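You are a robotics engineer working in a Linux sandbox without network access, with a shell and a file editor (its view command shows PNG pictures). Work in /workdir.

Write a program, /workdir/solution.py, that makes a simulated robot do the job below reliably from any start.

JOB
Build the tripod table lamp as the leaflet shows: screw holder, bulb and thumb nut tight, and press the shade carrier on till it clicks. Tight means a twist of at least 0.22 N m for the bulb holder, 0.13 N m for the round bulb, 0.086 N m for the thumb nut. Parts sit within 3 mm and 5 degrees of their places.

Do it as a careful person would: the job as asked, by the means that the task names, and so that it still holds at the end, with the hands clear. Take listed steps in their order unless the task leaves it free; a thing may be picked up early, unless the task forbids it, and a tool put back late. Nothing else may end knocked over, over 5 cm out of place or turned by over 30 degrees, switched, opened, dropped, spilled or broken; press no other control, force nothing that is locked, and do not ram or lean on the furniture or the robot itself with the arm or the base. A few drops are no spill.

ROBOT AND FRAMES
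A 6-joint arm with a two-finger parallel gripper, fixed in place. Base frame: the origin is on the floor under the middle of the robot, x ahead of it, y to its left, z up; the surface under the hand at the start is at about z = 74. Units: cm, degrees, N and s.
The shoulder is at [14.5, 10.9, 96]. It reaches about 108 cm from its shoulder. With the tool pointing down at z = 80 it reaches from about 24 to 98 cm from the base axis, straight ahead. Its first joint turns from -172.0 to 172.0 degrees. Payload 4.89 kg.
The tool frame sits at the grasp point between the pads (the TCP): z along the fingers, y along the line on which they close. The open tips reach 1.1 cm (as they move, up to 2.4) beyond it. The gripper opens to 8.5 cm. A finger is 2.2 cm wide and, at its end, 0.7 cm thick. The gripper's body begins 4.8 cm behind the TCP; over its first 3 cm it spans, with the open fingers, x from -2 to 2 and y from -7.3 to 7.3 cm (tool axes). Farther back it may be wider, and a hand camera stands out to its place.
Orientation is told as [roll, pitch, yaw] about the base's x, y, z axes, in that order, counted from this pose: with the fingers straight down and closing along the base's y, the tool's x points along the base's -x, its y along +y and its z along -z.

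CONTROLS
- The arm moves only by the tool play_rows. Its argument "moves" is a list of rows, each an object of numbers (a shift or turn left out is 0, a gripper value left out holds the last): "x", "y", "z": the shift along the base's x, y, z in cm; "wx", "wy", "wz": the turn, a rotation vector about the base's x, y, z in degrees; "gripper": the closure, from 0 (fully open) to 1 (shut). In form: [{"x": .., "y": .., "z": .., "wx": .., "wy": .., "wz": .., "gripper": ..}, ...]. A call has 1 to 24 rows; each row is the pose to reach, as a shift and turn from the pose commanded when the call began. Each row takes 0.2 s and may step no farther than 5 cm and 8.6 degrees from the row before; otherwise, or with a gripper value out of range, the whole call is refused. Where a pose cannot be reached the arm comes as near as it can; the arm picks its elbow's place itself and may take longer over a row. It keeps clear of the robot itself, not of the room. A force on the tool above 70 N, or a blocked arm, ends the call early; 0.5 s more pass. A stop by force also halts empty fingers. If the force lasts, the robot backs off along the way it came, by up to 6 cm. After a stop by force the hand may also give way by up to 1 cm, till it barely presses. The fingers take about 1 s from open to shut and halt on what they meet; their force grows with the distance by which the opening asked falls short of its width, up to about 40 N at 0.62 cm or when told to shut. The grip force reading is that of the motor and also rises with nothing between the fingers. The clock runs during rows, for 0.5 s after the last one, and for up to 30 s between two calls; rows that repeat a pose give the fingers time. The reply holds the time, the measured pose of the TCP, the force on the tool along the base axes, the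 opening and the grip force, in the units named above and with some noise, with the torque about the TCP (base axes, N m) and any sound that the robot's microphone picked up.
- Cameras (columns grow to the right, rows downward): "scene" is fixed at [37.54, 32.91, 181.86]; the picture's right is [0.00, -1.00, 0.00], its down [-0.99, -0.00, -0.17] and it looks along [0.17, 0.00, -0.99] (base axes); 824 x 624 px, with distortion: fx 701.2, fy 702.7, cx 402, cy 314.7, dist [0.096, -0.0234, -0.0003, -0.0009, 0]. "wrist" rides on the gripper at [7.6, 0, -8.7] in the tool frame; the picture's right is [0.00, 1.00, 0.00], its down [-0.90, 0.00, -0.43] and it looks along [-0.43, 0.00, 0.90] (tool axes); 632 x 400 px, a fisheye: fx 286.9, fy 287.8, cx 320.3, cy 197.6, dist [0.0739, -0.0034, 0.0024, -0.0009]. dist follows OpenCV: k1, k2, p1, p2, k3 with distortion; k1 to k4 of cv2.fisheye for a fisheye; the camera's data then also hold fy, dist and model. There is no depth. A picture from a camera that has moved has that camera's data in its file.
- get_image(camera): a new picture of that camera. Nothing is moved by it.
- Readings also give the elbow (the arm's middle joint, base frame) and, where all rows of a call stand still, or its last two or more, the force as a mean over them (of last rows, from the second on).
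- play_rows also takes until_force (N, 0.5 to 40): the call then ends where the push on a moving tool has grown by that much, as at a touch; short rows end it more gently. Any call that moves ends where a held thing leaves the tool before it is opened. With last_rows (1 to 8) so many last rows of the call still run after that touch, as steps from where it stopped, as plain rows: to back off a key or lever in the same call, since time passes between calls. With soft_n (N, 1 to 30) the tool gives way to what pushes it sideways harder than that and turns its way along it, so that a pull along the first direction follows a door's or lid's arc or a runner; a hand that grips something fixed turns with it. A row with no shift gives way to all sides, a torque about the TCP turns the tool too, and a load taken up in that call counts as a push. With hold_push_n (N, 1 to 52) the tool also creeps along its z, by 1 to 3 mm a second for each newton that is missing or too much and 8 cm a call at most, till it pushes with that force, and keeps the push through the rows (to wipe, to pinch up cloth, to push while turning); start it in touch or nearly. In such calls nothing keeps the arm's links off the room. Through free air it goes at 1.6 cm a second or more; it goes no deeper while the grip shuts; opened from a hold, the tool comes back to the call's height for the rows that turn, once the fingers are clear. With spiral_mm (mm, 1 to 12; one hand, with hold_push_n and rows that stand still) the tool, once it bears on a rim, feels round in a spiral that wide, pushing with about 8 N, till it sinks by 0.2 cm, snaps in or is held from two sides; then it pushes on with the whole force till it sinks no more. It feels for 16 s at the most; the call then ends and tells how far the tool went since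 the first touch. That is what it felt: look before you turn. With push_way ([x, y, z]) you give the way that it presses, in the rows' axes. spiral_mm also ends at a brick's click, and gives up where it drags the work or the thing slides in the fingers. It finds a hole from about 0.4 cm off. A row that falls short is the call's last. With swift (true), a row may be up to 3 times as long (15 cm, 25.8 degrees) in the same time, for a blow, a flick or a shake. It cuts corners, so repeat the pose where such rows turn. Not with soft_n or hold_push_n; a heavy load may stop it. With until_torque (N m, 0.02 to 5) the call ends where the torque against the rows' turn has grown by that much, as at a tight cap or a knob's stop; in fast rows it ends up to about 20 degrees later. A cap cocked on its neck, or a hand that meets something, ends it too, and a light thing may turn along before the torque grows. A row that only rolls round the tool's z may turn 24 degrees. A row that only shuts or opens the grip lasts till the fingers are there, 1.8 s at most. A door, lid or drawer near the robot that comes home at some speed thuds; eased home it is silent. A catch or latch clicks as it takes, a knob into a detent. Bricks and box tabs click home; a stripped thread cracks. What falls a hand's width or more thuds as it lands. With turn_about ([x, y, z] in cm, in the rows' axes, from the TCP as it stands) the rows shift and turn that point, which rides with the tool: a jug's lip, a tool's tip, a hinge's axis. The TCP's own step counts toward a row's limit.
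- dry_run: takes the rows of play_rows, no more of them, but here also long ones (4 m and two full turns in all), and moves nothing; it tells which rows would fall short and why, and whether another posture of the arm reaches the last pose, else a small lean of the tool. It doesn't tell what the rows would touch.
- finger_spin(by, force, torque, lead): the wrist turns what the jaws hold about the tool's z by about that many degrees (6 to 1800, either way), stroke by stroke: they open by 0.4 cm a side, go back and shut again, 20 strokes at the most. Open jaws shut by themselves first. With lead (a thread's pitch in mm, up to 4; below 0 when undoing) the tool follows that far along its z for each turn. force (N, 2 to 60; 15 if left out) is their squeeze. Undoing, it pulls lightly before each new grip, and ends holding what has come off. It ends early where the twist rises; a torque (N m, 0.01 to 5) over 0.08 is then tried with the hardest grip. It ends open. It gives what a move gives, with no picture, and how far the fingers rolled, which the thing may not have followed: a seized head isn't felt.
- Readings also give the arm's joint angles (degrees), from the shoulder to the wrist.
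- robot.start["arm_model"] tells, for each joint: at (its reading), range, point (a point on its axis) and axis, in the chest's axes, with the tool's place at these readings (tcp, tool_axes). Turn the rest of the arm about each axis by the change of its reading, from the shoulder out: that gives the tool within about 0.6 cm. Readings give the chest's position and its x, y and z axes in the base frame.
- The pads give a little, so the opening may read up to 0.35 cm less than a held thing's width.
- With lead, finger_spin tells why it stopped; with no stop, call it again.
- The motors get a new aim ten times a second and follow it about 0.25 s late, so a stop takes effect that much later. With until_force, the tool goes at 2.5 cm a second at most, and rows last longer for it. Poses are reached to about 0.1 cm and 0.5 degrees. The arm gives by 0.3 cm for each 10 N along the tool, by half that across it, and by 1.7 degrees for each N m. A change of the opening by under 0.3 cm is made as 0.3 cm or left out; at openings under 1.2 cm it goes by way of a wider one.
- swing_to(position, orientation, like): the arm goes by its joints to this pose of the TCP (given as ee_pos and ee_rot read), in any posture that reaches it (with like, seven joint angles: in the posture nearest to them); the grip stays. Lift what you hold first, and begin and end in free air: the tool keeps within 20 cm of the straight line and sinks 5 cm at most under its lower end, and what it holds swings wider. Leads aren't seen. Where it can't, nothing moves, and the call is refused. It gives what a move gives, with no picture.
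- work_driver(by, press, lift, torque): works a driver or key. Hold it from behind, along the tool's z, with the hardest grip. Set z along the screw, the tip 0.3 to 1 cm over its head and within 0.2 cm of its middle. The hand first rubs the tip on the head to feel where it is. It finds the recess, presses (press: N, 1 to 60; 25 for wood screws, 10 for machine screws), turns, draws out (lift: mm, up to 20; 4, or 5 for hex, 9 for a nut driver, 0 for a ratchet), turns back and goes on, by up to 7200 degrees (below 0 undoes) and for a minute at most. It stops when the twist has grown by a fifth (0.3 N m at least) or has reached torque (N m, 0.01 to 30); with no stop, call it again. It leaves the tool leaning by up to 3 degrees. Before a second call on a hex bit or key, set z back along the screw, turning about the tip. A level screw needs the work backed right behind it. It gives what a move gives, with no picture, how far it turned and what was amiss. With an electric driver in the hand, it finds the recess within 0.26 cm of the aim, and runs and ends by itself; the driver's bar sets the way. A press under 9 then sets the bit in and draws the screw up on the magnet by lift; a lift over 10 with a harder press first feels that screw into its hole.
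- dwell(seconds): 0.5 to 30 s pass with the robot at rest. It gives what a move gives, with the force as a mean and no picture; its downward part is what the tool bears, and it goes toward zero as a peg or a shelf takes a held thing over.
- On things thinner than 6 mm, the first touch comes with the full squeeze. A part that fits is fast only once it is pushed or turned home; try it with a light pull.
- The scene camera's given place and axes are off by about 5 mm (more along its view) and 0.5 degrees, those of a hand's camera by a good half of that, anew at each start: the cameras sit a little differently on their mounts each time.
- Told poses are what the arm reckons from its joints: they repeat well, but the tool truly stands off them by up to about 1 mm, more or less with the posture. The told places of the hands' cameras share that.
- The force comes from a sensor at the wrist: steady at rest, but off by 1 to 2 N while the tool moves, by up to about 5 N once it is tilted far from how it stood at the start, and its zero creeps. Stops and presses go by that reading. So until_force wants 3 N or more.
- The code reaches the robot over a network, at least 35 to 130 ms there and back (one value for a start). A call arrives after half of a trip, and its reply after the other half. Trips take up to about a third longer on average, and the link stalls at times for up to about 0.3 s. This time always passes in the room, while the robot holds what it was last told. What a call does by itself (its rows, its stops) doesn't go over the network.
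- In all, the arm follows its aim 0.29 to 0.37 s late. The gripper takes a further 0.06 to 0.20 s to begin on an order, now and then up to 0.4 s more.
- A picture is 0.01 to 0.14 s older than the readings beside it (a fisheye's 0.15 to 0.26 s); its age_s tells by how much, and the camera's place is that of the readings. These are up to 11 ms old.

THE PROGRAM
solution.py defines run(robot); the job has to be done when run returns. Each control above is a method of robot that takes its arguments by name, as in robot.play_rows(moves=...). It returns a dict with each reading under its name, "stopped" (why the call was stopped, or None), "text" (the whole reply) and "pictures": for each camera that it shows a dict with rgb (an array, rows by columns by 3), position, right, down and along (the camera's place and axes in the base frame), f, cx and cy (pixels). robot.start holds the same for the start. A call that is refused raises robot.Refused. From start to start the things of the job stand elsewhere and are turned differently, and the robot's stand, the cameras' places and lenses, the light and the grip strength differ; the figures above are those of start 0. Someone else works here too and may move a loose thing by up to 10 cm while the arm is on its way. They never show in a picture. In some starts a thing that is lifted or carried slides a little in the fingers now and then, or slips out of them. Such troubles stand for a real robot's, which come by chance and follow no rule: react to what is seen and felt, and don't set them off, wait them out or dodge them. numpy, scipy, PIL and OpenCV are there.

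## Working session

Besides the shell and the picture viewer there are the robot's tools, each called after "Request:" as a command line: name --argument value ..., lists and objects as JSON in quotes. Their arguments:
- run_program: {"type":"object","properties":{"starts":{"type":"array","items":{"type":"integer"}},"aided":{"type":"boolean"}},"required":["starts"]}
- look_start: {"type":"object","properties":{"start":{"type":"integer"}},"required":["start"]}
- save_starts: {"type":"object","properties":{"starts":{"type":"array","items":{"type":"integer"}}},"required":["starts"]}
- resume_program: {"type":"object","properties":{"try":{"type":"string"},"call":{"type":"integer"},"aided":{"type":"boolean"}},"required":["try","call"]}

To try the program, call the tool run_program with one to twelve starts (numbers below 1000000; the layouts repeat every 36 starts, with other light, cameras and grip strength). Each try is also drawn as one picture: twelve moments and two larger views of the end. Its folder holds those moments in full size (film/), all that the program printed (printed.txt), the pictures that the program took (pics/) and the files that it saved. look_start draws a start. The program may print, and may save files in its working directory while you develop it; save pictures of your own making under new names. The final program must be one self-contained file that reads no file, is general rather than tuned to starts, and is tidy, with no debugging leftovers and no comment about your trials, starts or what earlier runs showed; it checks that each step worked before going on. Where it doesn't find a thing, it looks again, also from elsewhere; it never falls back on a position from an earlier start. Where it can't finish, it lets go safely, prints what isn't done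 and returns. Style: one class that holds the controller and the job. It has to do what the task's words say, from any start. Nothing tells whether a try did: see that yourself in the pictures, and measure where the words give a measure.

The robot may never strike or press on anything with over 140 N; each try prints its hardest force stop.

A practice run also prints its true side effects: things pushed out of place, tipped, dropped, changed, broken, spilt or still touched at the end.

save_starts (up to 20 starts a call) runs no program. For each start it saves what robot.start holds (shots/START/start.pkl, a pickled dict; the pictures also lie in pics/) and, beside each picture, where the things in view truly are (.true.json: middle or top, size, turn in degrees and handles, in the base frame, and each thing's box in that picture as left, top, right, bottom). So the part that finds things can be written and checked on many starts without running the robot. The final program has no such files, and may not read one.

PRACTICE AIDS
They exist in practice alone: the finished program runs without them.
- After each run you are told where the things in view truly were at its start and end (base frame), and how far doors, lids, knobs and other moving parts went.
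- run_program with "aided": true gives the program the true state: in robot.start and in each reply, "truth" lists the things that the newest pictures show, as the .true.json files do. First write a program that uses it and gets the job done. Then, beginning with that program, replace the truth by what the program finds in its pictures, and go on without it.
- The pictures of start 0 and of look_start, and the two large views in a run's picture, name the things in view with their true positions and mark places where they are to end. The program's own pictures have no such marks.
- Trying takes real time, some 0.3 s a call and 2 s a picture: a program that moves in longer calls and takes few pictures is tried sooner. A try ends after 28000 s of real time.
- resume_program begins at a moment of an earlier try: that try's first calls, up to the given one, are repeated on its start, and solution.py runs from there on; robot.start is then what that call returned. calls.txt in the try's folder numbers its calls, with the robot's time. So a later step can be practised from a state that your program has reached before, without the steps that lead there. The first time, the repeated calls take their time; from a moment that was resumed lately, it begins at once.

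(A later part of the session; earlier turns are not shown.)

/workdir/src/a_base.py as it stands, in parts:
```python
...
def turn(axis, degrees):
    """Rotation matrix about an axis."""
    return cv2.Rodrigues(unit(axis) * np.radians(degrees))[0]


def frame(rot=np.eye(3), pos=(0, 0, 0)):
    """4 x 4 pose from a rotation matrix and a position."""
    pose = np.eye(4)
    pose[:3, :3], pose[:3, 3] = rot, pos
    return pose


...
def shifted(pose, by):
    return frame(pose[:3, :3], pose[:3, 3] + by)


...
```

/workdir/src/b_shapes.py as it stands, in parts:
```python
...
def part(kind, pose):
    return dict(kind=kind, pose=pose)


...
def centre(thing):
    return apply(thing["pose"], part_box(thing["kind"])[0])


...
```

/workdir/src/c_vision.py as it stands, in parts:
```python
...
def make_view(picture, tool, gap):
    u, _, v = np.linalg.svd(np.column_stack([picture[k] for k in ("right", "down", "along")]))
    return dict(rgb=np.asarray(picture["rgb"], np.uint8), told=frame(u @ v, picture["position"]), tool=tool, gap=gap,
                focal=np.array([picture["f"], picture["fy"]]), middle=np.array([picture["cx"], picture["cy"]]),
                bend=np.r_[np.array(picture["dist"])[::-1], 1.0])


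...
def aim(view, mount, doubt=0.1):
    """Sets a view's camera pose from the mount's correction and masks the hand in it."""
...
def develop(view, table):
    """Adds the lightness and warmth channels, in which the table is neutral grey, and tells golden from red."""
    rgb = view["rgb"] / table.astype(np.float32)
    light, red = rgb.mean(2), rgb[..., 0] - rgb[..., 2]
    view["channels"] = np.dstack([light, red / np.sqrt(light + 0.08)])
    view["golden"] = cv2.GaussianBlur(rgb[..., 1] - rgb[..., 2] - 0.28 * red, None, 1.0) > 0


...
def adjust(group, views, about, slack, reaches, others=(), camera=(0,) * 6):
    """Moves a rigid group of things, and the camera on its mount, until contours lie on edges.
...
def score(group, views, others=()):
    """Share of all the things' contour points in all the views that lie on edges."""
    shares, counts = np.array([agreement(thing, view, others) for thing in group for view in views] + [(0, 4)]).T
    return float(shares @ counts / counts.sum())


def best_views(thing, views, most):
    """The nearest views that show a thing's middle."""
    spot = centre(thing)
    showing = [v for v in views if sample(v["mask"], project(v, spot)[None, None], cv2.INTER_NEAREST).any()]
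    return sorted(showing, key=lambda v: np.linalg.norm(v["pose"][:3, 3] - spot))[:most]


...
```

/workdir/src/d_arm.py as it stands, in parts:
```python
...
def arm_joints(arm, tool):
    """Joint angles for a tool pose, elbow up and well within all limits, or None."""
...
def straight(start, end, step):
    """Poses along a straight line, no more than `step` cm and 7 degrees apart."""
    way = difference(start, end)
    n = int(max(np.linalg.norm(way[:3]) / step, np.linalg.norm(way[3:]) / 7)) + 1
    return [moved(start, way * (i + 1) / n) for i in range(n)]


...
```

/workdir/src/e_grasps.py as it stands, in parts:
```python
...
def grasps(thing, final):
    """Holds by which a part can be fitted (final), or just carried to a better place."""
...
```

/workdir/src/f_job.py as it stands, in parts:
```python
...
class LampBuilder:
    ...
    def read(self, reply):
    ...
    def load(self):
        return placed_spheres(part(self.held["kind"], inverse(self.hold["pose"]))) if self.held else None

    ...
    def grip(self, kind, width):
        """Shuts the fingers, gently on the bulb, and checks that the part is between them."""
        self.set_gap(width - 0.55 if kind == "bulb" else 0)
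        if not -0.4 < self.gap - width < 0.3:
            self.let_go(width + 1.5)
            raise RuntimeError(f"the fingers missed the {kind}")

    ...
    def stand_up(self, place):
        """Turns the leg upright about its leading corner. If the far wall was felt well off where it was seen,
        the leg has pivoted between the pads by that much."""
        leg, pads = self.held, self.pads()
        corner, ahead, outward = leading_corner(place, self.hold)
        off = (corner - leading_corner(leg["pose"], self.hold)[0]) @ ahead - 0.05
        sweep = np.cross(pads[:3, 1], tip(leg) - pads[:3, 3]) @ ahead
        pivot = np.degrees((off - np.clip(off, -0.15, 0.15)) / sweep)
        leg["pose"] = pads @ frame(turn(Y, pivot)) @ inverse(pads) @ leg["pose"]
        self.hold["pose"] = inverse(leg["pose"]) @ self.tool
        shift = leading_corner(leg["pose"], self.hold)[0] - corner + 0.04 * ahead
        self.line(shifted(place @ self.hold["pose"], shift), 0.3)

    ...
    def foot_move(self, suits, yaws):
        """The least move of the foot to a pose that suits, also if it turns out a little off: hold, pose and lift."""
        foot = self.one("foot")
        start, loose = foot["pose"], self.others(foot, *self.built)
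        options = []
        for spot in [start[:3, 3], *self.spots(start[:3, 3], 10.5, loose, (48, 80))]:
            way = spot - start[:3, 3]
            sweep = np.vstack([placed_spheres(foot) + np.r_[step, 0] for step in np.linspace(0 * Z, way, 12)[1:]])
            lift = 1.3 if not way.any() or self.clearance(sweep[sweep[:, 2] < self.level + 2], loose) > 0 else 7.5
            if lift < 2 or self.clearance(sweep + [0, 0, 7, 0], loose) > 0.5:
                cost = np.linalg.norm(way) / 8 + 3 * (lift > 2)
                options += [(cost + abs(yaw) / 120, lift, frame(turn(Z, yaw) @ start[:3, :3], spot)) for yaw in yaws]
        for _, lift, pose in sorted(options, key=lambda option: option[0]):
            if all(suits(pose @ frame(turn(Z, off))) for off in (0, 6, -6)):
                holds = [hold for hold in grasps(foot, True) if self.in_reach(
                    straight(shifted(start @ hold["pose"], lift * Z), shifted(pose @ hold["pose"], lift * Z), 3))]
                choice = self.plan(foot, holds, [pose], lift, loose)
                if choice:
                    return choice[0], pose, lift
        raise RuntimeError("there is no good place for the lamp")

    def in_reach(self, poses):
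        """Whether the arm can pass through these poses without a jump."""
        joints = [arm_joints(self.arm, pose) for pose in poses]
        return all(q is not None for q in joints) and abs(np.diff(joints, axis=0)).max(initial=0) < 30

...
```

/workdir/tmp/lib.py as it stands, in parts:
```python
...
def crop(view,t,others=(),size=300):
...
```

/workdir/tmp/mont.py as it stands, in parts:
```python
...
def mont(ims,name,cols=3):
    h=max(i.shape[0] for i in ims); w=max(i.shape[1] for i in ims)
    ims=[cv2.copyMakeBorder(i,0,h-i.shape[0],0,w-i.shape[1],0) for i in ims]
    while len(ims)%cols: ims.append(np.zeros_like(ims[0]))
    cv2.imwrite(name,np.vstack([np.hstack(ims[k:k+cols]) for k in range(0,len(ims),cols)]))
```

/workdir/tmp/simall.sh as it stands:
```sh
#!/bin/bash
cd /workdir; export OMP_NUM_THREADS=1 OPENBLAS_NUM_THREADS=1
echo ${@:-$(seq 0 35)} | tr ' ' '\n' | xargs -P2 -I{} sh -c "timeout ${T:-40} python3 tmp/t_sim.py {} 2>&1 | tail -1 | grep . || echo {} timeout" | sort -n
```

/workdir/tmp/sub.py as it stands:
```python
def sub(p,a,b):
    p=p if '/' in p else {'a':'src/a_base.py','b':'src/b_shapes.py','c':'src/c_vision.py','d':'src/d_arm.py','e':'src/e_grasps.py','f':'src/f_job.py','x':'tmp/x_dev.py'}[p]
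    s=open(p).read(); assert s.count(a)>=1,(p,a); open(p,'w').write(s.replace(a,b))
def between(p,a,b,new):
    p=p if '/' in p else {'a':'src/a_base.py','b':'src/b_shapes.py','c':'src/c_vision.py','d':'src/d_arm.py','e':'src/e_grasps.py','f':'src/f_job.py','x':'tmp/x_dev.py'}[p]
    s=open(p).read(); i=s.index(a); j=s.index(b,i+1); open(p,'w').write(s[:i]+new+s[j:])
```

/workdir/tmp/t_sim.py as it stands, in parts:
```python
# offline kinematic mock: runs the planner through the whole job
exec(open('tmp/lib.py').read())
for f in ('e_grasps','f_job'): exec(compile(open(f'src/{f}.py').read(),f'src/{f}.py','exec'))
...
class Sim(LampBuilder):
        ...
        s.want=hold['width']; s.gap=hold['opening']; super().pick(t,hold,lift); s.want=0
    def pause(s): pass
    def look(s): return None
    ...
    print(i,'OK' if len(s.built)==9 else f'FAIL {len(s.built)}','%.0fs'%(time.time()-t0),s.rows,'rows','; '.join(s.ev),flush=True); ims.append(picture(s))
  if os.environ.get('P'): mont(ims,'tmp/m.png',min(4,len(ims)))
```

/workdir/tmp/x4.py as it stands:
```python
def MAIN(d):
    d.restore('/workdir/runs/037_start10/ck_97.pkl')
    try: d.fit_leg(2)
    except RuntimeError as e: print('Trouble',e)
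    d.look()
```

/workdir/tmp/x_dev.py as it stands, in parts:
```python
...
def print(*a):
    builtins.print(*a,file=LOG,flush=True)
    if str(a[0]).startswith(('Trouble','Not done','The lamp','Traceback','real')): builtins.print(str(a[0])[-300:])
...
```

```bash
cd /workdir && cat runs/043_start24/log.txt | sed 's/  */ /g; s/\[ /[/g; s/ \]/]/g' | cut -c1-170
```

```text
[0 230s] pick leg [72. 54. 75.] cost 0.15 q [24. 57. 75. 157. 67. 140.]
[6 248s] refit leg ['0'] OK 0.92 moved [-0.09 -0.02 0. 0. -0. 0.01] err [-0.04 0.01 0.03] tilt 90.0/90
[13 259s] held gap 1.2 F [1.8, 0.5, -0.4]
trial 0 0
[17 268s] refit foot ['1'] OK 0.90 moved [-0.05 -0.01 0.02 0. 0. 0.06] err [-0.07 0.01 0.01] tilt 0.0/0 yaw 0.1
[17 268s] hold leg 1 0.45 -> 0.83 (77) in tool [-0.04 0.08 0.06 0.67 0. 0.43] err [-0.12 0.09 -0.01] tilt 20.5/159
[23 281s] sink 2.09 of 3.00 True z 76.69 calls 3 F [1.1, 1.4, 1.7]
[27 288s] sink 0.66 of 1.20 True z 76.45 calls 2 F [1.1, 1.9, 1.8]
[30 293s] sink 0.37 of 0.90 True z 76.48 calls 2 F [-0.9, 1.2, 0.4]
[33 298s] sink 0.50 of 1.33 True z 76.41 calls 3 F [0.6, 0.5, 0.2]
[34 301s] stand_up corner [0.02 0.01 1.05] pivot 0.0 F [2.07 1.16 0.7]
[36 307s] sink 0.96 of 1.60 True z 75.04 calls 2 F [2.3, 2.4, 2.6]
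 -> True tip [0.11 0.08 0.03] F [0.77 1.91 1.8] err [-0.05 0.19 0.03] tilt 0.6/180 err [-0.07 0.01 0.01] tilt 0.0/0 yaw 0.1
 idle [0.49 1.77 0.4]
trial 0 0.2
[43 315s] refit foot ['3'] OK 0.89 moved [0.02 0.01 0.01 0. 0. -0.07] err [-0.05 0.02 0.02] tilt 0.0/0 yaw -0.0
[43 315s] hold leg 3 0.83 -> 0.84 (75) in tool [0.01 -0.02 0.01 0.27 -0.54 0.24] err [-0.09 0.13 -0.04] tilt 20.7/159
[49 328s] sink 2.07 of 3.00 True z 76.69 calls 3 F [0.9, 1.7, 1.7]
[55 337s] sink 0.62 of 1.20 True z 76.45 calls 2 F [0.8, 1.7, 1.0]
[58 342s] sink 0.17 of 0.90 True z 76.48 calls 2 F [0.4, 0.8, 0.7]
[60 345s] sink 0.50 of 1.33 True z 76.40 calls 2 F [-0.1, 0.2, -0.5]
[61 348s] stand_up corner [0.07 -0.19 1.04] pivot 0.0 F [2.27 1.99 0.6]
[63 355s] sink 1.01 of 1.60 True z 75.03 calls 2 F [2.1, 2.9, 2.0]
 -> True tip [0.12 0.07 0.01] F [4.95 2.33 3.9] err [-0. 0.09 0.03] tilt 0.2/179 err [-0.15 0.02 0.02] tilt 0.0/0 yaw -0.0
 idle [0.99 1.74 -0.1]
trial 0 -0.2
[70 362s] refit foot ['5'] OK 0.89 moved [-0.01 0.01 -0.01 0. 0. 0.01] err [-0.15 0.03 0.01] tilt 0.0/0 yaw 0.0
[70 362s] hold leg 5 0.83 -> 0.82 (77) in tool [-0. -0.01 -0.01 0.27 -0.9 0.17] err [-0.03 0.07 0.02] tilt 20.3/158
[76 375s] sink 2.06 of 3.00 True z 76.64 calls 3 F [0.9, 1.3, 1.2]
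[82 384s] sink 0.55 of 1.20 True z 76.46 calls 2 F [1.7, 1.9, 1.5]
[85 390s] sink 0.54 of 0.90 True z 76.47 calls 2 F [-0.7, 0.4, -0.1]
[87 394s] sink 0.73 of 1.33 True z 76.37 calls 2 F [0.0, 1.0, -0.2]
[88 396s] stand_up corner [0.19 0.21 1.02] pivot 1.0 F [3.13 1.59 0.7]
[90 403s] sink 1.04 of 1.60 True z 75.01 calls 2 F [1.6, 1.5, 1.9]
 -> True tip [0.16 0.09 0.01] F [1.49 -0.62 1.5] err [-0.04 0.18 -0.] tilt 0.5/179 err [-0.15 0.03 0.01] tilt 0.0/0 yaw 0.0
 idle [1.6 1.71 0.1]
trial 0.14 0
[97 410s] refit foot ['7'] OK 0.89 moved [-0.01 -0.02 -0.01 0. 0. 0.03] err [-0.16 0.01 0.] tilt 0.0/0 yaw 0.0
[97 410s] hold leg 7 0.78 -> 0.87 (68) in tool [0.01 0.02 0.01 -0.12 -0.24 0.2] err [-0.11 0.13 -0.] tilt 21.3/158
[101 421s] sink 2.08 of 3.00 True z 76.64 calls 3 F [0.5, 0.9, 1.2]
[107 430s] sink 0.60 of 1.20 True z 76.43 calls 2 F [1.2, 1.8, 1.2]
[110 435s] sink 0.40 of 0.90 True z 76.42 calls 2 F [-0.8, 1.3, 0.0]
[112 439s] sink 0.46 of 1.33 True z 76.36 calls 2 F [-0.6, 0.9, 0.0]
[113 442s] stand_up corner [-0.04 -0. 1.01] pivot 0.0 F [2.89 1.87 -0.3]
[115 448s] sink 0.97 of 1.60 True z 75.02 calls 2 F [1.6, 1.0, 2.1]
 -> True tip [0.17 0.07 0.01] F [2.26 2.09 1.4] err [-0.04 0.13 0.] tilt 0.3/179 err [-0.16 0.01 0.] tilt 0.0/0 yaw 0.0
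 idle [1.41 1.68 -0.4]
trial -0.14 0
[122 455s] refit foot ['9'] OK 0.89 moved [0.01 -0. 0.01 0. 0. -0.03] err [-0.14 0.01 0.01] tilt 0.0/0 yaw 0.0
[122 455s] hold leg 9 0.80 -> 0.85 (70) in tool [-0.01 -0.02 -0. -0.06 -0.38 -0.1] err [-0.05 0.13 -0.06] tilt 20.6/158
[128 468s] sink 2.11 of 3.00 True z 76.64 calls 3 F [1.3, 1.7, 1.1]
[134 480s] sink 0.51 of 1.20 True z 76.48 calls 2 F [1.0, 1.6, 0.6]
[137 485s] sink 0.42 of 0.90 True z 76.50 calls 2 F [-1.4, 0.1, -0.2]
[139 489s] sink 0.73 of 1.33 True z 76.42 calls 2 F [0.2, 0.7, -0.8]
[140 492s] stand_up corner [0.29 0.03 1.05] pivot 2.2 F [2.42 1.61 0.1]
[142 498s] sink 0.97 of 1.60 True z 74.99 calls 2 F [1.3, 2.0, 1.6]
 -> True tip [0.04 0.11 -0.02] F [4.54 1.57 1.1] err [-0. 0.24 -0.03] tilt 0.6/179 err [-0.14 0.01 0.01] tilt 0.0/0 yaw 0.0
 idle [1.5 1.7 -0.2]
trial 0 0
[149 506s] refit foot ['11'] OK 0.88 moved [0.03 0.02 -0. 0. 0. -0.] err [-0.12 0.03 0.01] tilt 0.0/0 yaw 0.0
[149 506s] hold leg 11 0.78 -> 0.82 (76) in tool [-0.03 -0.01 -0.02 -0.07 -0.88 0.01] err [-0.04 0.17 -0.07] tilt 20.7/159
[155 519s] sink 2.10 of 3.00 True z 76.67 calls 3 F [0.8, 1.4, 1.9]
[159 526s] sink 0.60 of 1.20 True z 76.46 calls 2 F [0.9, 1.4, 0.7]
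[162 531s] sink 0.34 of 0.90 True z 76.46 calls 2 F [-1.1, 1.1, 0.0]
[164 534s] sink 0.50 of 1.33 True z 76.40 calls 2 F [-0.2, 0.2, -0.6]
[165 537s] stand_up corner [0.05 0. 1.04] pivot 0.0 F [1.21 1.66 0.1]
[167 543s] sink 1.00 of 1.60 True z 75.02 calls 2 F [1.6, 2.0, 1.9]
 -> True tip [0.11 0.03 0.01] F [2.47 2.02 1.3] err [-0.02 0.15 0.02] tilt 0.1/180 err [-0.12 0.03 0.01] tilt 0.0/0 yaw 0.0
 idle [0.82 1.51 -0.8]
real 108 s cpu 2 s mem 125 MB
```

```bash
cd /workdir && python3 - <<'E'
exec(open('tmp/sub.py').read())
sub('f','''[0]) @ ahead - 0.05''','''[0]) @ ahead - 0.08''')
sub('f','''np.clip(off, -0.15, 0.15)) / sweep''','''np.clip(off, -0.2, 0.2)) / sweep''')
sub('f','''- corner + 0.04 * ahead''','''- corner + 0.08 * ahead''')
sub('tmp/t_sim.py','    def pause(s): pass','    def grip(s,k,w): s.gap=w\n    def pause(s): pass')
import pickle,glob
for r in ('040_start23','040_start33','040_start34','037_start10'):
    S=pickle.load(open(f'runs/{r}/shots.pkl','rb')); last={}
    for i,p in enumerate(S):
        for t in p['truth']:
            if t['name'].split()[-1] in('leg','holder','carrier') and t['centre'][2]<78:
                k=(t['name'],tuple(round(x) for x in t['centre'][:2]),t['tilt'])
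                if k not in last: last[k]=1; print(r,i,p['call'],t['name'],t['centre'],t['yaw'],t['tilt'])
E
T=90 tmp/simall.sh > tmp/sim.txt 2>&1; cut -c1-150 tmp/sim.txt
```

```text
040_start23 0 3 lamp leg [62.4, 58.5, 74.7] -45.0 90
040_start23 0 3 lamp leg [67.9, 53.7, 74.7] -45.0 90
040_start23 0 3 lamp leg [73.2, 48.4, 74.7] -45.0 90
040_start23 0 3 bulb holder [41.0, 43.9, 75.8] -129.0 0
040_start23 0 3 shade carrier [29.8, 56.3, 75.8] 11.0 101
040_start23 20 67 lamp leg [71.4, 40.8, 74.7] -46.0 90
040_start23 100 459 lamp leg [64.1, 49.9, 74.7] -46.0 90
040_start23 120 661 bulb holder [37.4, 58.9, 75.8] -173.0 180
040_start33 0 3 lamp leg [52.6, 71.6, 74.7] -48.0 90
040_start33 0 3 lamp leg [58.0, 65.5, 74.7] -48.0 90
040_start33 0 3 lamp leg [62.2, 56.5, 74.7] -53.0 90
040_start33 0 3 bulb holder [25.8, 58.1, 75.8] -57.0 0
040_start33 0 3 shade carrier [37.5, 90.7, 75.8] -140.0 101
040_start33 21 79 lamp leg [65.1, 62.6, 74.7] -145.0 90
040_start33 88 863 lamp leg [18.2, 77.1, 74.7] -32.0 90
040_start34 0 3 lamp leg [44.7, 59.5, 74.7] -54.0 90
040_start34 0 3 lamp leg [51.8, 55.0, 74.7] -46.0 90
040_start34 0 3 lamp leg [60.0, 51.9, 74.7] -50.0 90
040_start34 0 3 bulb holder [31.6, 46.4, 75.8] 108.0 0
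040_start34 0 3 shade carrier [10.5, 62.0, 75.8] 37.0 101
040_start34 48 237 lamp leg [69.0, 60.5, 74.7] -130.0 90
037_start10 0 3 lamp leg [53.6, 62.8, 74.7] -11.0 90
037_start10 0 3 lamp leg [56.0, 49.9, 74.7] -50.0 90
037_start10 0 3 lamp leg [67.1, 48.1, 74.7] -44.0 90
037_start10 0 3 bulb holder [29.3, 60.2, 75.8] 146.0 0
037_start10 0 3 shade carrier [38.3, 39.6, 75.8] -27.0 101
037_start10 39 159 lamp leg [62.5, 50.8, 74.7] -47.0 90
037_start10 95 611 shade carrier [30.5, 71.2, 75.8] -29.0 101
0 OK 8s 1194 rows foot 0/-80; relay nut 5; foot 5/0
1 OK 9s 1242 rows foot 0/-120; relay nut 16; foot 28/0
2 OK 5s 1111 rows relay leg 2; foot 0/-60
3 OK 13s 1169 rows relay leg 0; foot 2/-100; foot 18/0
4 OK 6s 981 rows foot 0/-100
5 OK 10s 1191 rows foot 0/120; foot 6/0
6 OK 10s 1124 rows foot 3/0; foot 6/0
7 OK 9s 1197 rows foot 0/-140; relay carrier 0; foot 28/0
8 OK 6s 1131 rows foot 0/40; foot 0/-80
9 OK 7s 1233 rows foot 0/20; foot 0/-60; foot 28/0
10 OK 9s 1151 rows foot 0/-40; foot 0/120; foot 2/0
11 OK 9s 1242 rows foot 0/-40; foot 0/40; foot 0/-80; relay bulb 13; foot 7/0
12 OK 8s 1208 rows foot 2/-40; foot 0/-120; foot 3/0
13 OK 11s 1059 rows foot 8/0
14 OK 7s 1105 rows foot 6/20; foot 0/-120
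15 OK 8s 1266 rows foot 0/20; foot 0/60; relay holder 7; foot 4/0
16 OK 8s 1117 rows foot 0/-40; foot 0/-120; foot 3/0
17 OK 8s 1099 rows foot 0/-80; foot 2/0
18 OK 7s 1087 rows foot 1/60; foot 0/-120
19 OK 7s 1090 rows foot 0/-20; foot 0/-80
20 OK 11s 1233 rows foot 0/-40; foot 0/-120; foot 28/0^
21 OK 7s 999 rows foot 0/-20; foot 0/-120
22 OK 9s 1276 rows relay leg 0; foot 0/-100; relay holder 17; relay nut 22; foot 24/0
23 OK 8s 1245 rows foot 2/-100; relay bulb 0; foot 3/0
24 FAIL 2 2s 367 rows foot 0/40; ** MOCK unreachable [49.  76.5 98.6] from q [51.9 63.9 15.6 79.5 90.   2.4]
25 OK 11s 1235 rows foot 0/60; foot 3/20; relay shade 29; relay nut 15; foot 11/0
26 OK 11s 1091 rows foot 0/20; foot 0/-60; relay holder 8; foot 21/0
27 OK 7s 1178 rows foot 0/20; foot 0/-60; foot 3/0
28 OK 6s 1042 rows foot 0/-40
29 OK 8s 1116 rows foot 0/-20; foot 0/120; foot 2/0
30 OK 6s 1143 rows foot 0/20; relay leg 0; relay nut 9
31 OK 8s 1128 rows foot 0/-100; foot 14/0
32 OK 7s 1145 rows foot 0/20; foot 0/-100; relay bulb 0
33 OK 11s 1370 rows foot 0/-40; foot 0/-120; relay carrier 26; foot 39/0^
34 OK 10s 1072 rows foot 0/60; foot 4/-120; foot 2/0
35 OK 8s 987 rows foot 0/40; foot 4/0
```

```bash
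cd /workdir && python3 - <<'E'
exec(open('tmp/sub.py').read())
sub('f','''                holds = [hold for hold in grasps(foot, True) if self.in_reach(
                    straight(shifted(start @ hold["pose"], lift * Z), shifted(pose @ hold["pose"], lift * Z), 3))]''','''                holds = [hold for hold in grasps(foot, True)
                         if self.in_reach(shifted(start @ hold["pose"], lift * Z), shifted(pose @ hold["pose"], lift * Z))]''')
sub('f','''    def in_reach(self, poses):
        """Whether the arm can pass through these poses without a jump."""
        joints = [arm_joints(self.arm, pose) for pose in poses]''','''    def in_reach(self, start, end):
        """Whether the tool can go straight from one pose to another without a jump of the arm."""
        joints = [arm_joints(self.arm, pose) for pose in [start] + straight(start, end, 3)]''')
exec(open('tmp/lib.py').read())
S=pickle.load(open('runs/040_start23/shots.pkl','rb')); ims=[]
t=part('holder',frame(turn(X,180),[37.4,58.9,77.58]))
V=[]
for p in S[120:135]:
    st=p['state']; v=make_view(p,p['tool'],p['gap']); v['name']=p['name']; aim(v,st['mount']); develop(v,st['colour']); V.append(v)
near=best_views(t,V,6); adjust([t],near,frame(pos=centre(t)),(1,1,0,0,0,0),(.7,.5,.3,.2,.15))
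print(t['pose'][:3,3],score([t],near))
mont([crop(v,t) for v in near],'tmp/m.png',6)
E
```

```text
[37.37116178 59.07333103 77.58      ] 0.6266515202017213
```

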